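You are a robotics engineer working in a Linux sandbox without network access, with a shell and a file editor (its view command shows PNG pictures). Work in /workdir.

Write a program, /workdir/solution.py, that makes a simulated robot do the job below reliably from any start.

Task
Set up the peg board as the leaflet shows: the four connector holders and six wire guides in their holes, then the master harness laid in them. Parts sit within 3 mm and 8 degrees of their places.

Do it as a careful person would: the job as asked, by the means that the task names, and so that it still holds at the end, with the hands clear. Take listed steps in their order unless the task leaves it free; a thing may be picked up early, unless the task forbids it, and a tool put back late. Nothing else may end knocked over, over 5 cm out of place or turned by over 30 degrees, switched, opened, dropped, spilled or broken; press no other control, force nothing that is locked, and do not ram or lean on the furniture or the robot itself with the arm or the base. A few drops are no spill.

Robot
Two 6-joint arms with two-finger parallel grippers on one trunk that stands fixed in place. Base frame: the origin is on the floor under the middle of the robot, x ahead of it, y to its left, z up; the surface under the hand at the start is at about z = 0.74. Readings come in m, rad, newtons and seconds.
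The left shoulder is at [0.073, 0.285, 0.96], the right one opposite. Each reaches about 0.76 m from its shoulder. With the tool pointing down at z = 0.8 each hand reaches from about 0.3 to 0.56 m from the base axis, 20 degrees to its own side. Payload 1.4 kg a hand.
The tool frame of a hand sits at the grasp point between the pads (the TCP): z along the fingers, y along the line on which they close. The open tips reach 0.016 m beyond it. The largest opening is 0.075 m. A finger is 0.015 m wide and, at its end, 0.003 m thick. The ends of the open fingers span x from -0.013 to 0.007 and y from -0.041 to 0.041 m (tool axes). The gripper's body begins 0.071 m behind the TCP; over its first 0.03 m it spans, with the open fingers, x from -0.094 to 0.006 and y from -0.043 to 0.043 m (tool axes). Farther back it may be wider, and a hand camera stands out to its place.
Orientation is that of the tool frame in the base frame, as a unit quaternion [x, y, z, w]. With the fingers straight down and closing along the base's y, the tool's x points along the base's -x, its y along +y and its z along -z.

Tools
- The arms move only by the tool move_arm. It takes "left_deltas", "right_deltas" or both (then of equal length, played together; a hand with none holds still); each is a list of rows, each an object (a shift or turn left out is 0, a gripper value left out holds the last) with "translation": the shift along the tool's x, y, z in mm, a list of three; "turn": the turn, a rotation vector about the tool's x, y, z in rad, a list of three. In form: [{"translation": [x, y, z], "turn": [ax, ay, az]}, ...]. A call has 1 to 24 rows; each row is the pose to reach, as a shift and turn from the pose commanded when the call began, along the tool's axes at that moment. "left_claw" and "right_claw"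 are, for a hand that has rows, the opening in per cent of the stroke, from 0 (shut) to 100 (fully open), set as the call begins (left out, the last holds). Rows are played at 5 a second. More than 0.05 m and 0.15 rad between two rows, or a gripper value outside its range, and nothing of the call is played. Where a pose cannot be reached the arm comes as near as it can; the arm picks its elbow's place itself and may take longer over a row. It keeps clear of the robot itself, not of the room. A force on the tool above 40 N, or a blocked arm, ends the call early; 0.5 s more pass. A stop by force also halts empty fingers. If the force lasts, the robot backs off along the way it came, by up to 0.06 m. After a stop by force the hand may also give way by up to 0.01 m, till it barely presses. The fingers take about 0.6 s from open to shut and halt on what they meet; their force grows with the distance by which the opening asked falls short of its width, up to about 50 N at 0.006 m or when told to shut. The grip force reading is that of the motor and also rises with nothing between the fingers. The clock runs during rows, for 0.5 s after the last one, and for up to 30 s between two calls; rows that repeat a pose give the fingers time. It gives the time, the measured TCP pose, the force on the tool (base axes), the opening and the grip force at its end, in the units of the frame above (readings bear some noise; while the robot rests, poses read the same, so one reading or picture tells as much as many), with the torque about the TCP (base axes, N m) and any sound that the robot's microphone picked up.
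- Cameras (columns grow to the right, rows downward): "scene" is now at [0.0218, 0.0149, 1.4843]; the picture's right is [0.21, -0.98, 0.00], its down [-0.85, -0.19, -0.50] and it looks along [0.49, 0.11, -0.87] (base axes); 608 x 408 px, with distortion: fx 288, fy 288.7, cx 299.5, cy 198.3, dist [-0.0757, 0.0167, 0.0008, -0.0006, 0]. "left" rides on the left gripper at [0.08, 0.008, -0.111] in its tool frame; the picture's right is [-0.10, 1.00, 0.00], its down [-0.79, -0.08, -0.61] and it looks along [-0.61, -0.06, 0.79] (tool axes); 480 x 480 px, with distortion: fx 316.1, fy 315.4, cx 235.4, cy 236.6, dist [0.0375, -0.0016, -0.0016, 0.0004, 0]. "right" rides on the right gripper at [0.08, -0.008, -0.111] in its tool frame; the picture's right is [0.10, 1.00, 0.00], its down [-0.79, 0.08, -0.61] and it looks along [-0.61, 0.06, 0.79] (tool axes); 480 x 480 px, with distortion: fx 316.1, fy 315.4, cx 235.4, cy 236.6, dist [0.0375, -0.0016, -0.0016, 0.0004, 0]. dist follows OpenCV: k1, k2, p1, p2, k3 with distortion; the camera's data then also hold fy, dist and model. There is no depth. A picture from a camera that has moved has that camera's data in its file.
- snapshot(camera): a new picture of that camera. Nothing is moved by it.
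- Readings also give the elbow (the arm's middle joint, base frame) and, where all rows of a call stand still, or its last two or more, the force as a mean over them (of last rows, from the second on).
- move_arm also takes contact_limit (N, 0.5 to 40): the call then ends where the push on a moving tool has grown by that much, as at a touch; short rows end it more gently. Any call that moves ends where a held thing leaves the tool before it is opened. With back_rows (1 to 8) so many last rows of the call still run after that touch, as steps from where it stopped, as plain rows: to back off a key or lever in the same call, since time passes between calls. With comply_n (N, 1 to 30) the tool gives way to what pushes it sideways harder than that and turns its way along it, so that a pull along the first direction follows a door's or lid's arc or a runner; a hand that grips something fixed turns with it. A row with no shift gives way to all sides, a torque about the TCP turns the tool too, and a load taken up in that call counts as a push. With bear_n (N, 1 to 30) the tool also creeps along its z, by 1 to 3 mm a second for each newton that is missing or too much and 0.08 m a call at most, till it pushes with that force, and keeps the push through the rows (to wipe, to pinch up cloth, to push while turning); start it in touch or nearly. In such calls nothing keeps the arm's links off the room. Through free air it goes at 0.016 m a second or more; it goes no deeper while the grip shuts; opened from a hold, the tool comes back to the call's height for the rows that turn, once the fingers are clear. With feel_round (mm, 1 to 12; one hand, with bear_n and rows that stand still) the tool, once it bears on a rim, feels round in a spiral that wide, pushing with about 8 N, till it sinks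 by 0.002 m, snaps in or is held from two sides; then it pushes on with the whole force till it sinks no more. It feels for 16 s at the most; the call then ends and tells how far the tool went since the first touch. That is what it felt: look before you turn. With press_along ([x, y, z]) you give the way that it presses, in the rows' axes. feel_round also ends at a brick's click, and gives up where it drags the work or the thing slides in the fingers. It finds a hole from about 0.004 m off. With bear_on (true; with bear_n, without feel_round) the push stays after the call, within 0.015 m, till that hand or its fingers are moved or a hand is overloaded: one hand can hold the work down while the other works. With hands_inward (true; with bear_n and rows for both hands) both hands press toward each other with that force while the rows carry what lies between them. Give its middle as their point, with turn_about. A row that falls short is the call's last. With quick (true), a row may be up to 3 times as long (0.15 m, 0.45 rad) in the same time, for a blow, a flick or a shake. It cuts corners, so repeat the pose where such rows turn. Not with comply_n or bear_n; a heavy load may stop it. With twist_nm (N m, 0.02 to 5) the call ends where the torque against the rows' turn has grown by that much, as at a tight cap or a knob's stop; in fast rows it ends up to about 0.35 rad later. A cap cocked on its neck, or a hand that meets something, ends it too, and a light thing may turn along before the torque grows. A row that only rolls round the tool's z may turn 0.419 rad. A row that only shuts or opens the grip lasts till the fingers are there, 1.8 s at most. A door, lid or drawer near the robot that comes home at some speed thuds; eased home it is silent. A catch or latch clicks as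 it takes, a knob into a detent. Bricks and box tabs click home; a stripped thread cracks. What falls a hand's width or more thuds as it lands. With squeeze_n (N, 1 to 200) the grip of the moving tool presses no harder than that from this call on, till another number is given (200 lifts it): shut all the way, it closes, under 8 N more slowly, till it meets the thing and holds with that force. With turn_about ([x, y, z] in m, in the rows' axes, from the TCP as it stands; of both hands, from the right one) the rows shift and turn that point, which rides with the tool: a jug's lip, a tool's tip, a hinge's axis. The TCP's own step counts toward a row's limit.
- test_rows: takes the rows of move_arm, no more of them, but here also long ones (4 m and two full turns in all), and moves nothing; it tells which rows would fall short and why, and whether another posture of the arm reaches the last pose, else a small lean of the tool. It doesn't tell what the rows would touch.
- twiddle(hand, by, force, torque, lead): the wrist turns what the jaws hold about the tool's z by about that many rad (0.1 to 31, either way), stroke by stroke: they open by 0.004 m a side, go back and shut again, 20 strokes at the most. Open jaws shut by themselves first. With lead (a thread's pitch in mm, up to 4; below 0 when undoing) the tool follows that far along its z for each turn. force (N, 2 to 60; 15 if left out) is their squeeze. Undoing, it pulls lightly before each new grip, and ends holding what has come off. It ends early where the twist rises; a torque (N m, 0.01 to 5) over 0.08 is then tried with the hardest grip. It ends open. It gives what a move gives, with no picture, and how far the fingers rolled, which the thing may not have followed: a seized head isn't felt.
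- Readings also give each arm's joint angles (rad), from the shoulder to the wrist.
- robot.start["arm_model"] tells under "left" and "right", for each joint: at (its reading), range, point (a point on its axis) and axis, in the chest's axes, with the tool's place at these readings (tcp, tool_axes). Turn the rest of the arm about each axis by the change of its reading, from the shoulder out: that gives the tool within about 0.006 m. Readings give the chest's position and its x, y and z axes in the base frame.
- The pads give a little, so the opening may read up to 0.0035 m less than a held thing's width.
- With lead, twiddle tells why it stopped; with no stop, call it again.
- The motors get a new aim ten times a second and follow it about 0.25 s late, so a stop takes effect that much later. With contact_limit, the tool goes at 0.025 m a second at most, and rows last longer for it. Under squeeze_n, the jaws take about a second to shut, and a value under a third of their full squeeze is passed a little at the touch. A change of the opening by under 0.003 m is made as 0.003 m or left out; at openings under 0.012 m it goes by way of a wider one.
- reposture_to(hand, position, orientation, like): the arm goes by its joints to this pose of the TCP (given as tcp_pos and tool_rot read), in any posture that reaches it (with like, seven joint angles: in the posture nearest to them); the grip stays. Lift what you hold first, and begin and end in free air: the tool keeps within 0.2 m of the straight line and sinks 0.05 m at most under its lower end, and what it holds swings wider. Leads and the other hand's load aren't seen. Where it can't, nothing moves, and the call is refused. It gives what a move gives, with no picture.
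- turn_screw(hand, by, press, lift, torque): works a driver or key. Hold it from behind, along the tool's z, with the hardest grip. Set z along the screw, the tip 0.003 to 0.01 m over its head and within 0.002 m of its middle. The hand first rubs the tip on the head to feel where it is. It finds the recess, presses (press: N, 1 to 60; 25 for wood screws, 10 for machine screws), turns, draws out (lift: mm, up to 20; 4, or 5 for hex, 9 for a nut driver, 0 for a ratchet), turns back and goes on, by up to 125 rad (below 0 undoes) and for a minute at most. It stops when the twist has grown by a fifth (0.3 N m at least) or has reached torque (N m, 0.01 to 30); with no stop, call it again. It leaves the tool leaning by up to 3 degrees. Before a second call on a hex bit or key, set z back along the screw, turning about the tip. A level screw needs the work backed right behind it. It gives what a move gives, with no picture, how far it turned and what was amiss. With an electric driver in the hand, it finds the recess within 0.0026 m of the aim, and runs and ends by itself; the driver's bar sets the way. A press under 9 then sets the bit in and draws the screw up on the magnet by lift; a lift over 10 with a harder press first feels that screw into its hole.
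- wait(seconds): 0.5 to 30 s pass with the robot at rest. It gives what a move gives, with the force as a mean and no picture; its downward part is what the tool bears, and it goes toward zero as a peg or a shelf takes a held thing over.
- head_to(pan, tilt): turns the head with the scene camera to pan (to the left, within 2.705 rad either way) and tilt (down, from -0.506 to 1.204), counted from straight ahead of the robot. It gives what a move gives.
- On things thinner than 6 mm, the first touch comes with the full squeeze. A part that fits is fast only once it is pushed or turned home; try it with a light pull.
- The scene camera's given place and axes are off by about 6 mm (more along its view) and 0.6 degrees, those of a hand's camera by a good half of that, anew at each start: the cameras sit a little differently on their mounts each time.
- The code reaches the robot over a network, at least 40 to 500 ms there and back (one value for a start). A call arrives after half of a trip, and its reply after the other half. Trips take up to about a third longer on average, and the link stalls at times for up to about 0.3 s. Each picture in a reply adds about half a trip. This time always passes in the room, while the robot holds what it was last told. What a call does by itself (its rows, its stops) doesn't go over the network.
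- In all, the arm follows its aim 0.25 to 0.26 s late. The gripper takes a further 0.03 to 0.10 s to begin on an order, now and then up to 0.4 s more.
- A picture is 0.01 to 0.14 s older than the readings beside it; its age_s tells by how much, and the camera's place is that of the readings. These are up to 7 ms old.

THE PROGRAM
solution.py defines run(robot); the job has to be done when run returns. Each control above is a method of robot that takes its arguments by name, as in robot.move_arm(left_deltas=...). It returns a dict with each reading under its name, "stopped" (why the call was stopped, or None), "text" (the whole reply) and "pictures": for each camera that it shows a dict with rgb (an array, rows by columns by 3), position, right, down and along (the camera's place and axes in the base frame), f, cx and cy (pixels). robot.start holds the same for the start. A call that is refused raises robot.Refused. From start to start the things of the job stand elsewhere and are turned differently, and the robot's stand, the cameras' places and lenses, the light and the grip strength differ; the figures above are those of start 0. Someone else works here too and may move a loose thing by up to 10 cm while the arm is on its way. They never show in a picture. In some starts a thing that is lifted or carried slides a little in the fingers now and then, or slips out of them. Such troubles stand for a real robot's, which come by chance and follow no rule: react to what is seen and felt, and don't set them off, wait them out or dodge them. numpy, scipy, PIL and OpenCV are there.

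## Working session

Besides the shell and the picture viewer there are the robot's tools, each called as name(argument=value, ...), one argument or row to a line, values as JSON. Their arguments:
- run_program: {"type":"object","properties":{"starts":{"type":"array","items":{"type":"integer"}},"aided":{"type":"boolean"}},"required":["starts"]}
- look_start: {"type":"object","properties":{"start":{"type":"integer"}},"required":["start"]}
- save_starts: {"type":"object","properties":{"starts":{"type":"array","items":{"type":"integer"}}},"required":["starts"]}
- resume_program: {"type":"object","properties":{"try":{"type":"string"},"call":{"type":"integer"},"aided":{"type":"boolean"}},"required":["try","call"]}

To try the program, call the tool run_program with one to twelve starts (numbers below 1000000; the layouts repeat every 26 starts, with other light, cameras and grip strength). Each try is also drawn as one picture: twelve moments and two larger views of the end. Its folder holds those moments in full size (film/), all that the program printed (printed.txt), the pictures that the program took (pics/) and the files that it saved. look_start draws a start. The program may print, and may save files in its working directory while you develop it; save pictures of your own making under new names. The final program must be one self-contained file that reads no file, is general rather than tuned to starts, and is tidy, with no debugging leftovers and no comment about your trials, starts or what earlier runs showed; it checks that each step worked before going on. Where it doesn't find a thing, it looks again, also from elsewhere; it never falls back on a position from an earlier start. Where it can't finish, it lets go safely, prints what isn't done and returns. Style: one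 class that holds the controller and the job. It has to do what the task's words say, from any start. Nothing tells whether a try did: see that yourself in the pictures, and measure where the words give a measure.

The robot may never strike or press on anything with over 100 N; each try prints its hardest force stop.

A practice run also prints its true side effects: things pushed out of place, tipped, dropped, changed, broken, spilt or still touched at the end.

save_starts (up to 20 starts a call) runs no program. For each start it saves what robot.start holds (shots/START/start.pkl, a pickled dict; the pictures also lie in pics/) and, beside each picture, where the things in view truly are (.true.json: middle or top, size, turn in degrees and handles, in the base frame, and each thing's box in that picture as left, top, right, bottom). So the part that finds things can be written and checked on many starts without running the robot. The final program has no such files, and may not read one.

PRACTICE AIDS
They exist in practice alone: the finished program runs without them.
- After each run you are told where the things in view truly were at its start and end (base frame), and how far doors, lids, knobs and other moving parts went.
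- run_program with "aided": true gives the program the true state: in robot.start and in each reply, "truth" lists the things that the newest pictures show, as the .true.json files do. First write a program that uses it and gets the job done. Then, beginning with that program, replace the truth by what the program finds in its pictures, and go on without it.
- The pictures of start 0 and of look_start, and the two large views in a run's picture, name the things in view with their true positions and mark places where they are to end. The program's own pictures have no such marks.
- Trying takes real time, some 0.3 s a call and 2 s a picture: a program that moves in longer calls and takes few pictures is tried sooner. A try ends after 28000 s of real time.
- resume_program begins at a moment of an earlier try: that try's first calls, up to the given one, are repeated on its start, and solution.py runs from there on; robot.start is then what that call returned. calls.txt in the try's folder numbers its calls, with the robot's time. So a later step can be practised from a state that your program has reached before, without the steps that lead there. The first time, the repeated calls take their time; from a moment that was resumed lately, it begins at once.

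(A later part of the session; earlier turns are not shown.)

```bash
cd /workdir/dev; ls; wc -l src/*; cat src/00_head.py src/10_shapes.py
```

```text
__pycache__
bench.py
build.py
cal.py
cal2.py
cal3.py
cal4.py
core.py
ds.py
dv.py
ed.py
exp1.py
exp2.py
exp3.py
exp4.py
exp5.py
exp6.py
exp7.py
fr.py
fr2.py
fr3.py
k0.py
kin.py
lint.py
plot.py
rec.py
rp.py
spy.py
src
src_old1
src_old2
t1.py
t10.py
t11.py
t12.py
t13.py
t2.py
t20.py
t21.py
t22.py
t23.py
t24.py
t25.py
t26.py
t27.py
t28.py
t3.py
t30.py
t31.py
t32.py
t4.py
t5.py
t6.py
t7.py
t8.py
t9.py
util.py
   240 src/00_head.py
   194 src/10_shapes.py
   201 src/20_vision.py
    65 src/25_grasps.py
    29 src/30_class.py
   186 src/31_arm.py
   226 src/32_board.py
   267 src/33_scene.py
   109 src/34_plan.py
   170 src/35_handle.py
   133 src/36_job.py
  1820 total
"""Sets up the harness peg board: four connector holders, six wire guides, then the master harness.

All places are kept in a world frame that is tied to the board. The board's holes serve as a
calibration target for the arms, parts are found by fitting their shapes to the hand cameras'
pictures, and a grasp planner turns lying parts upright, by way of a spare hole where needed.
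"""
import itertools

import cv2
import numpy as np
from scipy.spatial import ConvexHull, cKDTree
from scipy.spatial.transform import Rotation

cv2.setNumThreads(1)

HANDS = ("right", "left")
SIDE = {"right": 1.0, "left": -1.0}
EX, EY, EZ = np.eye(3)
DOWN = np.diag([-1.0, 1.0, -1.0])

# The arm: joint ranges, the TCP as seen from the wrist's centre, and the posture out of the way.
JOINT_LOW = np.array([-1.9, -1.535, 0.035, -1.535, 0.035, -2.059])
JOINT_HIGH = np.array([1.9, 2.059, 3.054, 1.535, 3.106, 2.059])
WRIST_TO_TCP = np.array([0.044, 0.0, 0.1663])
PARKED = np.array([-1.15, -0.05, 1.7, 1.3, np.pi / 2, 0.0])
FRICTION_LEAD = np.array([0.005, 0.0065, 0.0015, 0.0085, 0.0105, 0.01])
LOAD_LEAD = np.array([0.0, 0.0018, 0.0023, 0.011, 0.007, 0.0])
LEAD_BIAS = np.array([0.0, -0.002, -0.002, 0.0, 0.0, 0.0])
JOINT_STEP = np.array([0.0007, 0.0006, 0.0006, 0.001, 0.001, 0.002])
JOINT_WEIGHT = np.array([1.5, 1.5, 1.5, 1.0, 1.0, 0.6])
FULL_OPENING = 0.075
OPEN_FINGERTIPS = np.array([[0.0063, -0.039, 0.0144], [0.0063, 0.039, 0.0144]])

# Spread of the arm's unknown errors: joint zeros, camera mount, arm base, sag, play, gear ratio.
CALIBRATION_SPREAD = np.r_[0.01, 0.015, 0.015, 0.04, 0.04, 0.04, [0.015] * 3, [0.004] * 3,
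                           [0.015] * 3, [0.012] * 3, 1e-6, 0.0012, 0.0008, 0.006, 0.004, 0.002,
                           0.002, 0.001, 0.0007, 0.0007, 0.0007, 0.0007, [0.004] * 6]
CALIBRATION_MEAN = np.r_[np.zeros(18), 0.0, 0.001, 0.0, 0.01, 0.001, 0.001,
                         -0.0036, -0.001, -0.0002, -0.0008, -0.001, -0.001, np.zeros(6)]

# The gaps between an open finger and the thing, the wider one preferred; the height from which travel is free.
FINGER_GAPS = (0.007, 0.004)
FREE_HEIGHT = 0.822

# Where a peg is tried, one place after the other: offsets from its hole along and across the fingers' pads.
SEARCH_PATTERN = 0.001 * np.array([[0, 0], [1.8, 0], [-1.8, 0], [0, 1.5], [0, -1.5], [3.4, 0], [-3.4, 0]])

# The board: its holes are named by column letter and row number, as printed on it.
BENCH_Z = 0.739
BOARD_Z = 0.76
PITCH = 0.05
HOLE_NAMES = [c + r for r in "12345" for c in "ABCDEFG"]
HOLE_GRID = np.array([[(r - 2) * PITCH, (3 - c) * PITCH, 0.0] for r in range(5) for c in range(7)])


def unit(v):
    v = np.asarray(v, float)
    return v / np.maximum(np.linalg.norm(v, axis=-1, keepdims=True), 1e-12)


def turn(vector):
    """Rotation matrices of rotation vectors."""
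    vector = np.array(vector, float)
    return Rotation.from_rotvec(vector.reshape(-1, 3)).as_matrix().reshape(vector.shape[:-1] + (3, 3))


def turn_vector(matrix):
    matrix = np.array(matrix, float)
    return Rotation.from_matrix(matrix.reshape(-1, 3, 3)).as_rotvec().reshape(matrix.shape[:-2] + (3,))


def about(axis, angle):
    """Rotation matrices about the coordinate axis with this index."""
    angle = np.asarray(angle, float)
    i, j = (axis + 1) % 3, (axis + 2) % 3
    out = np.zeros(angle.shape + (3, 3))
    out[..., axis, axis] = 1.0
    out[..., i, i] = out[..., j, j] = np.cos(angle)
    out[..., j, i] = np.sin(angle)
    out[..., i, j] = -out[..., j, i]
    return out


def frame(position=(0.0, 0.0, 0.0), rotation=np.eye(3)):
    position, rotation = np.asarray(position, float), np.asarray(rotation, float)
    out = np.zeros(np.broadcast_shapes(position.shape[:-1], rotation.shape[:-2]) + (4, 4))
    out[..., :3, :3], out[..., :3, 3], out[..., 3, 3] = rotation, position, 1.0
    return out


def invert(pose):
    back = np.swapaxes(pose[..., :3, :3], -1, -2)
    return frame(-(back @ pose[..., :3, 3:])[..., 0], back)


def nudge(step):
    """The pose of a step given as rotation vector and shift."""
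    step = np.asarray(step, float)
    return frame(step[..., 3:], turn(step[..., :3]))


def step_between(a, b):
    """The step, in the axes of pose a, that leads to pose b."""
    delta = invert(a) @ b
    return np.concatenate([turn_vector(delta[..., :3, :3]), delta[..., :3, 3]], -1)


def carry(pose, points):
    """Points given in the frame of a pose (or of each of several), in the outer frame."""
    return np.asarray(points) @ np.swapaxes(pose[..., :3, :3], -1, -2) + pose[..., None, :3, 3]


def shifted(pose, shift):
    return frame(shift) @ pose


def level_fit(model, seen):
    """The level pose that carries the model's points nearest to the seen ones."""
    a, b = (model - model.mean(0)) * [1, 1, 0], seen - seen.mean(0)
    rotation = about(2, np.arctan2(np.cross(a, b)[:, 2].sum(), (a * b).sum()))
    return frame(seen.mean(0) - rotation @ model.mean(0), rotation)


def arm_chain(hand, q):
    """Tool pose, and a point on and the direction of each joint's axis, at joint angles q."""
    q, side = np.asarray(q, float), SIDE[hand]
    plane = about(2, side * q[..., 0])
    upper = plane @ about(1, q[..., 1])
    fore = upper @ about(1, q[..., 2] - np.pi / 2)
    wrist = fore @ about(1, q[..., 3] - np.pi / 2)
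    tool = wrist @ about(0, side * (np.pi / 2 - q[..., 4])) @ about(2, -side * q[..., 5]) @ DOWN
    root = np.array([0.06, -0.3 * side, 0.96]) + 0.0 * plane[..., 0]
    shoulder = root + 0.02 * plane[..., 0]
    elbow = shoulder + 0.264 * upper[..., 2]
    knuckle = elbow + fore @ [0.245, 0.0, 0.06]
    centre = knuckle - 0.074 * wrist[..., 2]
    points = np.stack([root, shoulder, elbow, knuckle, centre, centre], -2)
    across = plane[..., 1]
    axes = np.stack([side * plane[..., 2], across, across, across, -side * wrist[..., 0], side * tool[..., 2]], -2)
    return frame(centre + tool @ WRIST_TO_TCP, tool), points, axes


def arm_jacobian(hand, q):
    tool, points, axes = arm_chain(hand, q)
    return np.vstack([np.cross(axes, tool[:3, 3] - points).T, axes.T])


def arm_joints(hand, tool):
    """Joint angles, elbow up, for tool poses; beyond the reach the elbow's angle leaves its range."""
    side, rotation = SIDE[hand], tool[..., :3, :3]
    centre = tool[..., :3, 3] - rotation @ WRIST_TO_TCP - [0.06, -0.3 * side, 0.96]
    heading = np.arctan2(centre[..., 1], centre[..., 0])
    local = about(2, -heading) @ rotation
    sway = np.arcsin(np.clip(-local[..., 1, 2], -1, 1))
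    pitch = np.arctan2(-local[..., 0, 2], -local[..., 2, 2])
    rest = about(0, sway) @ about(1, -pitch) @ local @ DOWN
    roll = -np.arctan2(rest[..., 1, 0], rest[..., 0, 0])
    out = np.hypot(centre[..., 0], centre[..., 1]) - 0.02 + 0.074 * np.sin(pitch)
    up = centre[..., 2] + 0.074 * np.cos(pitch)
    upper, fore = 0.264, np.hypot(0.245, 0.06)
    cosine = (out ** 2 + up ** 2 - upper ** 2 - fore ** 2) / (2 * upper * fore)
    bend = np.arccos(np.clip(cosine, -1, 1))
    q1 = np.arctan2(out, up) - np.arctan2(fore * np.sin(bend), upper + fore * np.cos(bend))
    q2 = bend + np.arctan2(0.06, 0.245)
    q3 = (pitch - q1 - q2) % (2 * np.pi) - np.pi
    return np.stack([side * heading, q1, np.where(cosine > 1, -1.0, q2), q3, np.pi / 2 + side * sway, side * roll], -1)


def joint_room(q):
    """How far postures are from the joints' limits and from a stretched elbow, in rad."""
    room = np.minimum(q - JOINT_LOW, JOINT_HIGH - q).min(-1)
    return np.minimum(room, (q[..., 2] - 0.4) / 2)


def joint_loads(tool, points, axes):
    """The torque that the arm's weight puts on each joint."""
    p = np.moveaxis(points, -2, 0)
    masses = [(1, 1.4, (p[1] + p[2]) / 2), (2, 1.0, (p[2] + p[3]) / 2), (3, 0.45, (p[3] + p[4]) / 2),
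              (4, 0.4, p[4]), (5, 0.7, carry(tool, [[-0.035, 0.0, -0.09]])[..., 0, :])]
    loads = np.zeros(points.shape[:-1])
    for link, mass, centre in masses:
        lever = centre[..., None, :] - points
        torque = 9.81 * mass * (lever[..., 0] * axes[..., 1] - lever[..., 1] * axes[..., 0])
        loads += torque * (np.arange(6) <= link)
    return loads


def camera_mount(hand):
    side = SIDE[hand]
    along = unit([-0.6091, 0.0597 * side, 0.7909])
    right = unit([0.0975 * side, 0.9952, 0.0])
    down = unit(np.cross(along, right))
    return frame([0.0804, -0.008 * side, -0.111], np.array([np.cross(down, along), down, along]).T)


def calibrated_tool(hand, q, drive, errors):
    """Where the tool truly is at joint readings q, with the joints driven in directions drive."""
    zero, base, sag, play, ratio = (errors[..., i:i + 6] for i in (0, 12, 18, 24, 30))
    true_q = q + zero + sag * joint_loads(*arm_chain(hand, q)) + play * drive + ratio * (q - [0, 0.4, 1.6, 0.9, 1.57, 0])
    pivot = frame([0.4, -0.1 * SIDE[hand], BOARD_Z])
    return pivot @ nudge(base) @ invert(pivot) @ arm_chain(hand, true_q)[0]


def calibrated_mount(hand, errors):
    return camera_mount(hand) @ nudge(errors[..., 6:12])


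def project(lens, points):
    """Pixels of points that are given in the camera's frame."""
    depth = np.maximum(points[..., 2], 0.01)
    x, y = points[..., 0] / depth, points[..., 1] / depth
    k1, k2, p1, p2 = lens["dist"][:4]
    r2 = np.minimum(x * x + y * y, 3.0)
    gain = 1 + k1 * r2 + k2 * r2 * r2
    return np.stack([lens["f"] * (x * gain + 2 * p1 * x * y + p2 * (r2 + 2 * x * x)) + lens["cx"],
                     lens["fy"] * (y * gain + p1 * (r2 + 2 * y * y) + 2 * p2 * x * y) + lens["cy"]], -1)


def pixels_of(view, points):
    return project(view, carry(invert(view["pose"]), points))


def sight_lines(lens, pixels):
    """Directions, in the camera's frame, in which these pixels look."""
    matrix = np.array([[lens["f"], 0, lens["cx"]], [0, lens["fy"], lens["cy"]], [0, 0, 1.0]])
    flat = cv2.undistortPoints(np.array(pixels, float).reshape(-1, 1, 2), matrix, np.array(lens["dist"], float))
    return np.c_[flat.reshape(-1, 2), np.ones(len(flat))]


def points_at_height(view, pixels, height):
    lines = sight_lines(view, pixels) @ view["pose"][:3, :3].T
    origin = view["pose"][:3, 3]
    return origin + lines * ((height - origin[2]) / np.minimum(lines[:, 2], -1e-3))[:, None]


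def sample(image, pixels):
    """Values of a picture at fractional pixels; pixels has the shape (rows, columns, 2)."""
    return cv2.remap(image, np.ascontiguousarray(pixels, np.float32), None, cv2.INTER_LINEAR,
                     borderMode=cv2.BORDER_REPLICATE)



def box(*axes):
    """All combinations of these coordinates: the corners of a box, or a grid."""
    return np.stack(np.meshgrid(*axes, indexing="ij"), -1).reshape(-1, len(axes)).astype(float)


def bevelled(x, y, z, bevel=0.0011):
    outer = np.array([x, y, z], float)
    inner = outer + [bevel, -bevel]
    return np.vstack([box(*np.where(np.arange(3)[:, None] == i, outer, inner)) for i in range(3)])


def wall(span, outside, thickness, top, chamfer):
    """A wall along x on a part's body, with its inner top edge chamfered."""
    profile = [(0, BODY), (thickness, BODY), (thickness, top - chamfer), (0.001, top), (0, top)]
    return np.array([[x, outside - inward, z] for x in span for inward, z in profile])


def cable(start, end):
    """A straight, level run of the harness."""
    across = np.cross(EZ, unit(np.subtract(end, start).tolist() + [0.0]))
    ring = [CABLE_RADIUS * (np.cos(a) * across + np.sin(a) * EZ) for a in np.arange(12) * np.pi / 6]
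    return np.array([np.r_[point, CABLE_HEIGHT] + offset for point in (start, end) for offset in ring])


def face_planes(corners):
    equations = ConvexHull(corners).equations
    return equations[np.unique(equations.round(5), axis=0, return_index=True)[1]]


def block(corners, pose=np.eye(4)):
    """The box round these corners, as its pose and half its size."""
    low, high = corners.min(0), corners.max(0)
    return pose @ frame((low + high) / 2), (high - low) / 2


def block_planes(pose, half):
    return np.c_[np.vstack([np.eye(3), -np.eye(3)]), -np.tile(half, 2)] @ invert(pose)


def solid(pieces, spacing=0.0015):
    """A shape made of convex pieces: their corners and face planes, and points along their edges."""
    edges = []
    for corners in pieces:
        hull = ConvexHull(corners)
        for i, j in ((i, j) for i, row in enumerate(hull.neighbors) for j in row if j > i):
            first, second = hull.equations[[i, j], :3]
            if first @ second < 0.9999:
                a, b = corners[np.intersect1d(hull.simplices[i], hull.simplices[j])]
                count = int(np.linalg.norm(b - a) / spacing)
                edges += [[a + (b - a) * (k + 0.5) / count, unit(b - a), first, second] for k in range(count)]
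    corners = np.vstack(pieces)
    return {"pieces": pieces, "planes": [face_planes(piece) for piece in pieces], "edges": np.array(edges),
            "corners": corners, "middle": (corners.min(0) + corners.max(0)) / 2}


def inside(shape, points):
    return np.any([(points @ planes[:, :3].T + planes[:, 3]).max(-1) < 0 for planes in shape["planes"]], 0)


def crosses(pieces, starts, ends):
    """Which of these line segments pass through any of these convex pieces, given by their planes."""
    hit = np.zeros(len(starts), bool)
    for planes in pieces:
        height, slope = planes[:, :3] @ starts.T + planes[:, 3:] + 5e-5, planes[:, :3] @ (ends - starts).T
        reach = -height / np.where(np.abs(slope) < 1e-9, 1e-9, slope)
        enter, leave = np.where(slope <= -1e-9, reach, 0.0).max(0), np.where(slope > -1e-9, reach, 1.0).min(0)
        hit |= np.minimum(leave, 1.0) > np.maximum(enter, 0.0)
    return hit


def visible_edges(shape, eye, outline):
    """Edge points that are seen from eye, in the shape's frame, and the way across each edge; or its outline alone."""
    points, tangents, first, second = np.moveaxis(shape["edges"], 1, 0)
    sight = unit(eye - points)
    facing = (first * sight).sum(1) > 0, (second * sight).sum(1) > 0
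    keep = facing[0] ^ facing[1] if outline else facing[0] | facing[1]
    points, sight, across = points[keep], sight[keep], unit(np.cross(tangents, sight))[keep]
    across *= np.sign((across * (first + second)[keep]).sum(1) + 1e-9)[:, None]
    keep = ~crosses(shape["planes"], points + (0.0005 * across - 0.1 * sight if outline else 0.001 * sight), eye)
    return points[keep], across[keep]


def clearance(centres, radii, blocks, limit=0.02):
    """The least gap between each set of spheres and any of the blocks, up to a limit."""
    flat, radii = centres.reshape(-1, 3), np.broadcast_to(radii, centres.shape[:-1]).ravel()
    gaps = np.full(len(flat), limit)
    low, high = np.ascontiguousarray(flat.T - radii - limit), np.ascontiguousarray(flat.T + radii + limit)
    lowest, highest = low.min(1, initial=9.0), high.max(1, initial=-9.0)
    for pose, half in blocks:
        middle, reach = pose[:3, 3], np.abs(pose[:3, :3]) @ half
        if (lowest < middle + reach).all() and (highest > middle - reach).all():
            near = np.flatnonzero(((low < (middle + reach)[:, None]) & (high > (middle - reach)[:, None])).all(0))
            beyond = np.abs((flat[near] - middle) @ pose[:3, :3]) - half
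            distance = np.linalg.norm(np.maximum(beyond, 0), axis=1) + np.minimum(beyond.max(1), 0)
            gaps[near] = np.minimum(gaps[near], distance - radii[near])
    return gaps.reshape(centres.shape[:-1]).min(-1, initial=limit)


# The parts: the origin is where the peg meets the body, the peg points along -z, the wire runs along x.
BODY = PEG_LENGTH = 0.014
PEG_TIP = np.array([[0.0, 0.0, -PEG_LENGTH]])
PEG = np.vstack([box((-0.005, 0.005), (-0.005, 0.005), (0.001, -0.0115)), box((-0.003, 0.003), (-0.003, 0.003), (-PEG_LENGTH,))])
PRONG = wall((-0.005, 0.005), 0.014, 0.005, 0.042, 0.006)
SIDE_WALL = wall((-0.016, 0.016), 0.017, 0.004, 0.028, 0.0055)
BACK_WALL = wall((-0.017, 0.017), 0.02, 0.004, 0.028, 0.0055) @ about(2, np.pi / 2).T
GUIDE = solid([PEG, bevelled((-0.008, 0.008), (-0.014, 0.014), (0, BODY)), PRONG, PRONG * [1, -1, 1]])
HOLDER = solid([PEG, bevelled((-0.02, 0.016), (-0.017, 0.017), (0, BODY)), SIDE_WALL, SIDE_WALL * [1, -1, 1], BACK_WALL])

# The harness: the origin is under the middle of its trunk, x runs from the blue to the red connector.
CABLE_RADIUS, CABLE_HEIGHT = 0.0055, 0.007
CABLES = solid([cable((-0.13, 0.0), (0.13, 0.0)), cable((-0.05, 0.0), (-0.05, 0.08)),
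                cable((0.05, 0.0), (0.05, -0.085)), cable((0.065, -0.1), (0.13, -0.1))], 0.003)
CONNECTORS = {colour: solid([bevelled((x - dx, x + dx), (y - dy, y + dy), (0, 0.014))])
              for colour, x, y, dx, dy in (("blue", -0.15, 0.0, 0.013, 0.01), ("red", 0.15, 0.0, 0.013, 0.01),
                                           ("yellow", -0.05, 0.1, 0.01, 0.013), ("green", 0.15, -0.1, 0.013, 0.01))}
HARNESS = solid(CABLES["pieces"] + [shape["corners"] for shape in CONNECTORS.values()], 0.01)
SHAPES = {"guide": GUIDE, "holder": HOLDER, "harness": HARNESS}

# What the leaflet shows: each part's colour, its hole, and the way its wire leaves, in quarter turns.
LAYOUT = [("blue", "A3", 3), ("red", "G3", 1), ("yellow", "C5", 2), ("green", "G1", 1), ("orange", "B3", 1),
          ("orange", "D3", 1), ("orange", "F3", 1), ("orange", "F1", 1), ("orange", "C4", 0), ("orange", "E2", 0)]
COLOURS = ("blue", "red", "yellow", "green", "orange")
HARNESS_SEAT = frame([0.0, 0.0, BODY], about(2, -np.pi / 2))

# The bench, in the frame of the board that is bolted to it: top, board, bolts, lip, walls, bin and spools.
BENCH = BENCH_Z - BOARD_Z
FURNITURE = [box((-0.19, 0.5), (-0.64, 0.64), (-0.06, BENCH)), box((-0.13, 0.13), (-0.18, 0.18), (-0.06, 0.0)),
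             *(box((x - 0.006, x + 0.006), (y - 0.006, y + 0.006), (0.0, 0.005)) for x in (-0.122, 0.122) for y in (-0.172, 0.172)),
             box((-0.19, -0.18), (-0.64, 0.64), (-0.06, BENCH + 0.005)), box((0.485, 0.55), (-0.7, 0.7), (-0.06, 0.14)),
             box((-0.195, 0.5), (-0.68, -0.623), (-0.06, 0.14)), box((-0.195, 0.5), (0.623, 0.68), (-0.06, 0.14)),
             box((0.3, 0.48), (-0.61, -0.45), (-0.06, 0.065)), box((0.37, 0.49), (0.37, 0.62), (-0.06, 0.06))]
LAYER = box((-0.19, 0.5), (-0.64, 0.64), (-0.06, 0.043))
STAND = box((-0.148, 0.148), (-0.075, 0.075), (BENCH, -0.001))
STAND_HOLES = box((-0.12, -0.06, 0.0, 0.06, 0.12), (-0.04, 0.04), (-0.001,))
LEAFLET = box((-0.006, 0.08), (-0.218, 0.218), (-0.01, 0.31))
LEAFLET_LEAN = frame([0.0, 0.0, BENCH], about(1, np.radians(22)))

# The robot's own body, in its base frame: the platform, the head's pole and the two shoulders.
TRUNK = [block(box((-0.2, 0.162), (-0.44, 0.44), (0.78, 0.875))), block(box((-0.07, 0.075), (-0.075, 0.075), (0.8, 1.5))),
         *(block(box((0.0, 0.13), (y - 0.06, y + 0.06), (0.8, 1.08))) for y in (-0.3, 0.3))]

# A finger, from its tip to its root: height along the tool's z, x of its back, thickness.
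FINGER = np.array([[0.0155, -0.008, 0.003], [0.003, -0.017, 0.0063], [-0.009, -0.026, 0.0093], [-0.026, -0.04, 0.0145],
                   [-0.038, -0.055, 0.02], [-0.046, -0.072, 0.023], [-0.051, -0.094, 0.023], [-0.066, -0.094, 0.025]])
FINGER_FRONT = 0.007
FINGER_PLANES = [face_planes(np.array([[x, y, z] for z, back, thick in rows for x in (back, FINGER_FRONT) for y in (0, thick)]))
                 for rows in (FINGER[:4], FINGER[3:])]
PALM = box((-0.1, 0.012), (-0.07, 0.07), (-0.1, -0.06))


def finger_spheres():
    """Small spheres on the surface of a finger whose pad lies in y = 0; their radii are a safety margin."""
    rows = []
    for z in (0.0155, 0.011, 0.006, 0.001, -0.005, -0.012, -0.02, -0.029, -0.038, -0.046, -0.051, -0.064):
        back, thick = (np.interp(-z, -FINGER[:, 0], FINGER[:, i]) for i in (1, 2))
        line = np.linspace(back, FINGER_FRONT, int((FINGER_FRONT - back) / (0.005 + 0.12 * (0.016 - z))) + 2)
        rows += [[x, y, z, 0.0005 + 0.03 * (0.016 - z)] for y, xs in ((thick, line), (0.0, line if z > -0.015 else line[[0, -1]])) for x in xs]
    return np.array(rows)


FINGER_SPHERES = finger_spheres()
HAND_SPHERES = np.array([[x, y, -0.08, 0.014] for x in (-0.087, -0.058, -0.03, -0.001) for y in (-0.035, 0.0, 0.035)]
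                        + [[-0.044, 0.0, z, 0.037] for z in (-0.11, -0.14, -0.17)]
                        + [[x, 0.0, -0.125, 0.018] for x in (0.0, 0.03, 0.06)] + [[0.087, y, -0.119, 0.021] for y in (-0.008, 0.008)])


def gripper_spheres(opening):
    """Centres, in the tool's frame, and radii of spheres that stand for the gripper at each of these openings."""
    opening = np.asarray(opening, float)
    finger = FINGER_SPHERES[:, :3] + opening[..., None, None] * EY / 2
    palm = np.broadcast_to(HAND_SPHERES[:, :3], opening.shape + (len(HAND_SPHERES), 3))
    return np.concatenate([finger, finger * [1, -1, 1], palm], -2), np.r_[np.tile(FINGER_SPHERES[:, 3], 2), HAND_SPHERES[:, 3]]


def arm_spheres(hand, q):
    """Centres and radii of spheres that stand for the forearm and the wrist."""
    _, points, axes = arm_chain(hand, q)
    elbow, knuckle, centre = points[..., 2, :], points[..., 3, :], points[..., 4, :]
    motor = centre - 0.055 * SIDE[hand] * axes[..., 4, :]
    return np.stack([centre, motor] + [knuckle + share * (elbow - knuckle) for share in (0.0, 0.25, 0.5, 0.75)], -2), 0.052


def trunk_gap(hand, q):
    """The gap between the hand and the robot's own body at these postures."""
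    centres, radii = gripper_spheres(FULL_OPENING)
    wrist, radius = arm_spheres(hand, q)
    keep = (centres[:, 2] < -0.03) | (np.arange(len(centres)) % 5 == 0)
    return np.minimum(clearance(carry(arm_chain(hand, q)[0], centres[keep]), radii[keep], TRUNK), clearance(wrist[..., :2, :], radius, TRUNK))


def blocks_of(kind, pose):
    return [block(piece, pose) for piece in SHAPES[kind]["pieces"]]
```

```bash
cd /workdir/dev; cat src/20_vision.py src/25_grasps.py
```

```text
BLEACHED_HUES = {"red": (-25, 12), "orange": (8, 72), "yellow": (35, 85), "green": (95, 145), "blue": (185, 250)}


def colour_maps(rgb, white):
    """For each colour, how well each pixel matches it: from 0 over 128, which is undecided, to 255.

    Glare bleaches a colour and turns orange yellow, and deep shade hides it; such pixels count as possible matches.
    """
    level, smooth = float(white.mean()), cv2.GaussianBlur(rgb.astype(np.float32), (0, 0), 0.6)
    image = smooth * (level / white).astype(np.float32)
    hue, _, value = cv2.split(cv2.cvtColor(image, cv2.COLOR_RGB2HSV))
    hue, chroma = (hue + 60) % 360 - 60, value - image.min(2)
    purity, glare, shade = chroma / (value + 8), (smooth.max(2) - 236) / 8, (16 - value) / 6
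    amber = np.clip(64 - 40 * purity, 33, 47)
    vivid = np.maximum(np.minimum((purity - 0.6) / 0.05, (chroma - 0.12 * level) / 8), (chroma - 0.44 * level) / 10)
    margins = {"red": [(hue + 20) / 4, (9 - hue) / 2, (purity - 0.44) / 0.08],
               "orange": [(hue - 9) / 2, (amber - hue) / 3, vivid],
               "yellow": [(hue - amber) / 3, (80 - hue) / 5, (purity - 0.28) / 0.06, (chroma - 0.11 * level) / 8],
               "green": [(hue - 100) / 5, (140 - hue) / 3, (purity - 0.42) / 0.05],
               "blue": [(hue - 200) / 5, (250 - hue) / 5, (purity - 0.38) / 0.08],
               "wood": [(hue - 10) / 4, (45 - hue) / 4, (purity - 0.18) / 0.05, -vivid],
               "paper": [(0.16 - purity) / 0.05, (value - 0.55 * level) / 20],
               "black": [(0.4 * level - value) / 15, (0.12 * level - chroma) / 5]}
    maps = {name: np.min(rows, 0) for name, rows in margins.items()}
    for name, (low, high) in BLEACHED_HUES.items():
        bleached = np.minimum(np.min([glare, (hue - low) / 4, (high - hue) / 4, (purity - 0.18) / 0.04], 0), 0.4)
        maps[name] = np.max([maps[name], bleached, np.minimum(shade, 0.0)], 0)
    return {name: (128 + 127 * np.clip(margin, -1, 1)).astype(np.uint8) for name, margin in maps.items()}


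def match(view, colour, pixels):
    """How well a view matches a colour at these pixels, from -1 to 1; 0 outside the picture."""
    image = view["maps"][colour]
    at = np.round(pixels).astype(int)
    inside = ((at >= 0) & (at < image.shape[::-1])).all(-1)
    return np.where(inside, image[at[..., 1] * inside, at[..., 0] * inside] / 127 - 128 / 127, 0.0)


def paint(canvas, view, pieces, value=1):
    """Fills the outlines of convex pieces, given by their corners in the world frame."""
    for corners in pieces:
        local = carry(invert(view["pose"]), corners)
        if local[:, 2].min() > 0.02:
            hull = cv2.convexHull(np.round(16 * np.clip(project(view, local), -2000, 2000)).astype(np.int32))
            cv2.fillConvexPoly(canvas, hull, value, cv2.LINE_8, 4)
    return canvas


def pieces_of(shape, pose):
    return [carry(pose, piece) for piece in shape["pieces"]]


def planes_of(shape, pose):
    return [planes @ invert(pose) for planes in shape["planes"]]


def gripper_planes(tool, width):
    """The fingers and the palm as convex pieces that can hide things from the hand's camera."""
    fingers = [planes @ invert(tool @ frame([0, side * width / 2, 0])) if side > 0 else
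               planes * [1, -1, 1, 1] @ invert(tool @ frame([0, side * width / 2, 0])) for planes in FINGER_PLANES for side in (1, -1)]
    return fingers + [block_planes(*block(PALM, tool))]


def in_sight(view, points, screens, border=4):
    """Which points lie inside the picture and are hidden neither by the screens nor by the gripper."""
    local = carry(invert(view["pose"]), points)
    pixels, size = project(view, local), np.array(view["rgb"].shape[1::-1])
    inside = (local[:, 2] > 0.03) & ((pixels > border) & (pixels < size - 1 - border)).all(1)
    if "tool" in view:
        screens = screens + gripper_planes(view["tool"], view["width"])
    return inside & ~crosses(screens, points, view["pose"][:3, 3])


def filling(shape, spacing=0.0022):
    """Points that fill a shape's outer layer, about its middle."""
    corners = shape["corners"]
    grid = box(*(np.arange(low + spacing / 2, high, spacing) for low, high in zip(corners.min(0), corners.max(0))))
    depth = np.min([(grid @ planes[:, :3].T + planes[:, 3]).max(1) for planes in shape["planes"]], 0)
    return (grid[(depth < 0) & (depth > -1.5 * spacing)] - shape["middle"]).astype(np.float32)


YAWS = about(2, np.arange(24) * np.pi / 12)
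ATTITUDES = {kind: np.vstack([YAWS @ about(1, np.radians(tilt)) @ about(2, spin * np.pi / 4)
                              for tilt in (0, 23, 46, 68, 90, 115, 140, 180) for spin in range(spins if tilt % 180 else 1)])
             for kind, spins in (("guide", 4), ("holder", 8))}
FREE_SPREAD = np.r_[[0.4] * 3, [0.01] * 3]
FILLINGS = {kind: filling(SHAPES[kind]) for kind in ATTITUDES}


def match_silhouettes(kind, colour, attitudes, centre, reach, views, screens):
    """For each attitude, the place near centre where its silhouettes cover most of the colour, and that score."""
    cell, size = 0.0025, 28
    steps = np.arange(-reach, reach + 1) * cell
    places = centre + box(steps, steps, steps)
    places = places[(places[:, 2] > BENCH_Z + 0.005) & (places[:, 2] < BOARD_Z + 0.035)]
    reach = int(1.5 * reach) + 1
    scores = np.zeros((len(places), len(attitudes)), np.float32)
    for view in views:
        sight = centre - view["pose"][:3, 3]
        distance, right = np.linalg.norm(sight), unit(np.cross(view["pose"][:3, 1], sight))
        axes = np.array([right, np.cross(unit(sight), right), unit(sight)])
        span = (np.arange(size + 2 * reach) - size / 2 - reach + 0.5) * cell
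        patch = centre + box(span, span, (0.0,)) @ axes
        pixels = pixels_of(view, patch)
        evidence = match(view, colour, pixels)
        other = np.max([match(view, name, pixels) for name in COLOURS if name != colour], 0)
        evidence = np.where(in_sight(view, patch, screens), np.where(other > 0, np.maximum(evidence, -0.3), evidence), 0.0)
        evidence = np.where(match(view, "known " + colour, pixels) > 0, np.minimum(evidence, 0.0), evidence)
        windows = np.lib.stride_tricks.sliding_window_view(evidence.astype(np.float32).reshape(len(span), -1), (size, size))
        local = (axes @ attitudes).astype(np.float32) @ FILLINGS[kind].T
        cells = np.clip(local[:, :2] * (distance / cell / (distance + local[:, 2:])) + size / 2, 0, size - 1).astype(np.int32)
        templates = np.zeros((len(attitudes), size * size), np.float32)
        np.put_along_axis(templates, cells[:, 0] * size + cells[:, 1], 1.0, 1)
        local = (places - centre) @ axes.T
        shift = np.clip(np.round(local[:, :2] * distance / cell / (distance + local[:, 2:])).astype(int) + reach, 0, 2 * reach)
        scores += (windows.reshape(-1, size * size) @ templates.T)[shift[:, 0] * (2 * reach + 1) + shift[:, 1]]
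    lowest = (attitudes[:, 2] @ (SHAPES[kind]["corners"] - SHAPES[kind]["middle"]).T).min(1)
    scores[places[:, 2:] + lowest < BENCH_Z - 0.005] = -1e6
    return frame(places[scores.argmax(0)], attitudes) @ frame(-SHAPES[kind]["middle"]), scores.max(0)


def edge_points(shape, pose, view, screens, outline=True):
    """Points on the shape's edges that the view can see, their pixels, and the way across each edge in the picture."""
    points, across = visible_edges(shape, carry(invert(pose), view["pose"][None, :3, 3])[0], outline)
    points, across = carry(pose, points), across @ pose[:3, :3].T
    towards = unit(view["pose"][:3, 3] - points)
    keep = in_sight(view, points + 0.002 * towards + 0.001 * across, screens) & in_sight(view, points + 0.004 * towards - 0.001 * across, screens)
    pixels = pixels_of(view, points[keep])
    return points[keep], pixels, unit(pixels_of(view, points[keep] + 1e-4 * across[keep]) - pixels)


def find_edges(view, colour, pixels, normals, reach):
    """How far along the normals the colour's border lies from these pixels, and how clear it is."""
    steps = np.arange(-reach - 3, reach + 3.01, 0.5)
    lines = pixels[:, None] + steps[:, None] * normals[:, None]
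    total = np.cumsum(sample(view["maps"][colour], lines), 1, dtype=float) / (12 * 127)
    total = np.c_[np.zeros(len(total)), total]
    drop = total[:, 6:-7] - total[:, :-13] - total[:, 13:] + total[:, 7:-6]
    best = (drop - 0.15 * np.abs(steps[6:-6]) / reach).argmax(1)
    rgb = sample(view["rgb"], lines).astype(float)
    change = np.linalg.norm(rgb[:, 2:] - rgb[:, :-2], axis=2)
    peak = (change * (np.abs(steps[1:-1] - steps[6:-6][best, None]) <= 1.5)).argmax(1)
    around = np.clip(peak, 2, change.shape[1] - 3)[:, None] + np.arange(-2, 3)
    change = np.take_along_axis(change, around, 1)
    weight = np.maximum(change - 0.5 * change[:, 2:3], 0) + 1e-6
    clear = (drop[np.arange(len(best)), best] > 0.3) * np.clip(change[:, 2] / 25, 0, 1)
    return (weight * steps[1:-1][around]).sum(1) / weight.sum(1), clear


def fit_outline(items, start, views, screens, axes, spread, reaches):
    """Fits the outlines of coloured shapes that move as one; spread is the doubt in start, in the given axes.

    Gives the pose, the share of the outline that lies on a border of its colour, and the views as slightly turned to fit.
    """
    step, turns, share = np.zeros(6), np.zeros((len(views), 2)), 0.0
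    pose, turned = start, list(views)
    for reach in reaches:
        normal, pull, rows, good, count = np.diag(spread ** -2.0), -step / spread ** 2, [], 0.0, 0
        for k, view in enumerate(turned):
            doubt = (0.0012 if view["fixed"] else 0.005) if len(views) > 1 else 1e-6
            local, right = np.diag([1.0] * 6 + [doubt ** -2] * 2), np.r_[np.zeros(6), -turns[k] / doubt ** 2]
            for shape, colour in items:
                points, pixels, normals = edge_points(shape, pose, view, screens)
                apart = match(view, "known " + colour, pixels + 3 * normals) < 0
                points, pixels, normals = points[apart], pixels[apart], normals[apart]
                if len(points):
                    miss, clear = find_edges(view, colour, pixels, normals, reach)
                    moved = pixels_of(view, carry(axes @ nudge(1e-5 * np.eye(6)) @ invert(axes), points))
                    slope = np.vstack([((moved - pixels) * normals).sum(2) / 1e-5, view["f"] * normals[:, 1], -view["f"] * normals[:, 0]])
                    weighted = slope * clear / (1 + (miss / (0.3 * reach)) ** 2) / 2
                    local, right = local + weighted @ slope.T, right + weighted @ miss
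                    good, count = good + ((clear > 0.3) * np.exp(-(miss / 1.3) ** 2)).sum(), count + len(points)
            rows.append(np.linalg.solve(local[6:, 6:], np.c_[local[6:, :6], right[6:]]))
            normal, pull = normal + local[:6, :6] - local[:6, 6:] @ rows[-1][:, :6], pull + right[:6] - local[:6, 6:] @ rows[-1][:, 6]
        change = np.linalg.solve(normal, pull)
        step, turns = step + change, turns + [row[:, 6] - row[:, :6] @ change for row in rows]
        pose, share = axes @ nudge(step) @ invert(axes) @ start, (good + 6) / (count + 10)
        turned = [dict(view, pose=view["pose"] @ frame(rotation=turn([*angles, 0.0]))) for view, angles in zip(views, turns)]
    return pose, share, turned


def crease_contrast(shape, pose, views, screens):
    """The mean change of shade across the shape's visible edges, as far as the pictures have it just there."""
    contrasts = [np.zeros(1)]
    for view in views:
        _, pixels, normals = edge_points(shape, pose, view, screens, outline=False)
        if len(pixels):
            shade = np.log(sample(view["rgb"], pixels[:, None] + np.array([-1.3, 1.3])[:, None] * normals[:, None]).sum(2) + 30.0)
            contrasts.append(np.minimum(np.abs(shade[:, 1] - shade[:, 0]) / 0.12, 1.0))
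    return np.concatenate(contrasts).mean()


def coverage(shape, colour, pose, views, screens):
    """The mean match with the colour over the shape's inside, as far as the views can see it, or 0."""
    points, matches = carry(pose, np.vstack([piece.mean(0) + 0.7 * (piece - piece.mean(0)) for piece in shape["pieces"]])), []
    for view in views:
        pixels = pixels_of(view, points[in_sight(view, points, screens)])
        matches += match(view, colour, pixels).tolist()
    return np.sum(matches) / max(len(matches), 8)


def grasp_table(kind, sites, depths, least):
    """All grasps at these sites: tool poses in the thing's frame, widths, and costs for weak holds.

    A site gives the axis on which the fingers close, a place between the pads, the width there and a cost.
    """
    pad = box(np.arange(-0.026, FINGER_FRONT, 0.002), (0.0,), np.arange(FINGER[0, 0] - 0.001, -0.02, -0.002))
    pad = pad[pad[:, 0] > np.interp(-pad[:, 2], -FINGER[:, 0], FINGER[:, 1])]
    flip, lean, depth = box((0.0, np.pi), np.radians(np.arange(0, 360, 7.5)), depths).T
    table = []
    for axis, place, width, cost in sites:
        poses = frame(place, about(2, (axis - 1) * np.pi / 2 + flip) @ DOWN @ about(1, lean)) @ frame((depth - FINGER[0, 0])[:, None] * EZ)
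        inner, outer = (np.array([inside(SHAPES[kind], carry(poses, pad + side * (width / 2 + reach) * EY)).sum(1) for side in (1, -1)])
                        for reach in (-0.0004, 0.0004))
        area = 4e-6 * inner.min(0)
        good = (area >= least) & (outer.max(0) == 0)
        table.append((poses[good], np.full(good.sum(), width), cost + np.maximum(1.15 - area[good] / (3.5 * least), 0) ** 2))
    return dict(zip(("pose", "width", "cost"), (np.concatenate(column) for column in zip(*table))))


GRASPS = {
    "guide": grasp_table("guide", [(1, (x, 0, z), 0.028, 0.0) for x in (-0.004, 0, 0.004) for z in (0.008, 0.015, 0.023, 0.031)]
                         + [(0, (0, y, z), 0.016, 0.15) for y in (-0.007, 0, 0.007) for z in (0.006, 0.01)]
                         + [(0, (0, y, z), 0.01, 0.4) for y in (-0.0115, 0.0115) for z in (0.024, 0.031)]
                         + [(1, (0, y, 0.029), 0.005, 0.9) for y in (-0.0115, 0.0115)], (0.005, 0.011), 4e-5),
    "holder": grasp_table("holder", [(1, (x, 0, z), 0.034, 0.0) for x in (-0.011, -0.002, 0.007) for z in (0.007, 0.014, 0.021)]
                          + [(0, (-0.002, y, z), 0.036, 0.15) for y in (-0.01, 0, 0.01) for z in (0.006, 0.01)]
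                          + [(0, (-0.002, y, 0.02), 0.036, 0.3) for y in (-0.013, 0.013)]
                          + [(1, (0.003, y, 0.021), 0.004, 0.9) for y in (-0.015, 0.015)] + [(0, (-0.018, 0, 0.021), 0.004, 0.9)], (0.005, 0.011), 4e-5),
    "harness": grasp_table("harness", [(1, (x, 0, CABLE_HEIGHT), 2 * CABLE_RADIUS, 9 * abs(x - 0.017)) for x in (-0.076, -0.023, 0.02, 0.027, 0.076)],
                           (0.0015, 0.003, 0.0045), 1.6e-5)}

# The ways in which a part stays lying: how far it is tilted, and towards which of its sides, in quarter turns.
RESTS = {"guide": [(90, 0), (90, 1)], "harness": [(0, 0)],
         "holder": [(48.5, 0), (46.4, 1), (40, 2), (46.4, 3), (90, 0), (90, 1), (90, 2), (90, 3)]}


def lowest(kind, pose):
    return carry(pose, SHAPES[kind]["corners"])[..., 2].min(-1)


def middle(kind, pose):
    return carry(pose, [SHAPES[kind]["middle"]])[0]


def tilt(pose):
    return np.arccos(np.clip(pose[..., 2, 2], -1, 1))


def levelled(kind, pose):
    """This pose turned upright about the thing's middle."""
    rotation = about(2, np.arctan2(pose[1, 0] - pose[0, 1], pose[0, 0] + pose[1, 1]))
    return frame(middle(kind, pose), rotation) @ frame(-SHAPES[kind]["middle"])


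def likenesses(kind, pose):
    """The poses in which a thing looks the same as in this one."""
    return [pose, pose @ frame(rotation=about(2, np.pi))] if kind == "guide" else [pose]


def way_out(tools):
    """The direction nearest to straight up in which the open fingers slide off what is between them."""
    closing = tools[..., :3, 1]
    return unit(EZ - closing[..., 2:] * closing)
```

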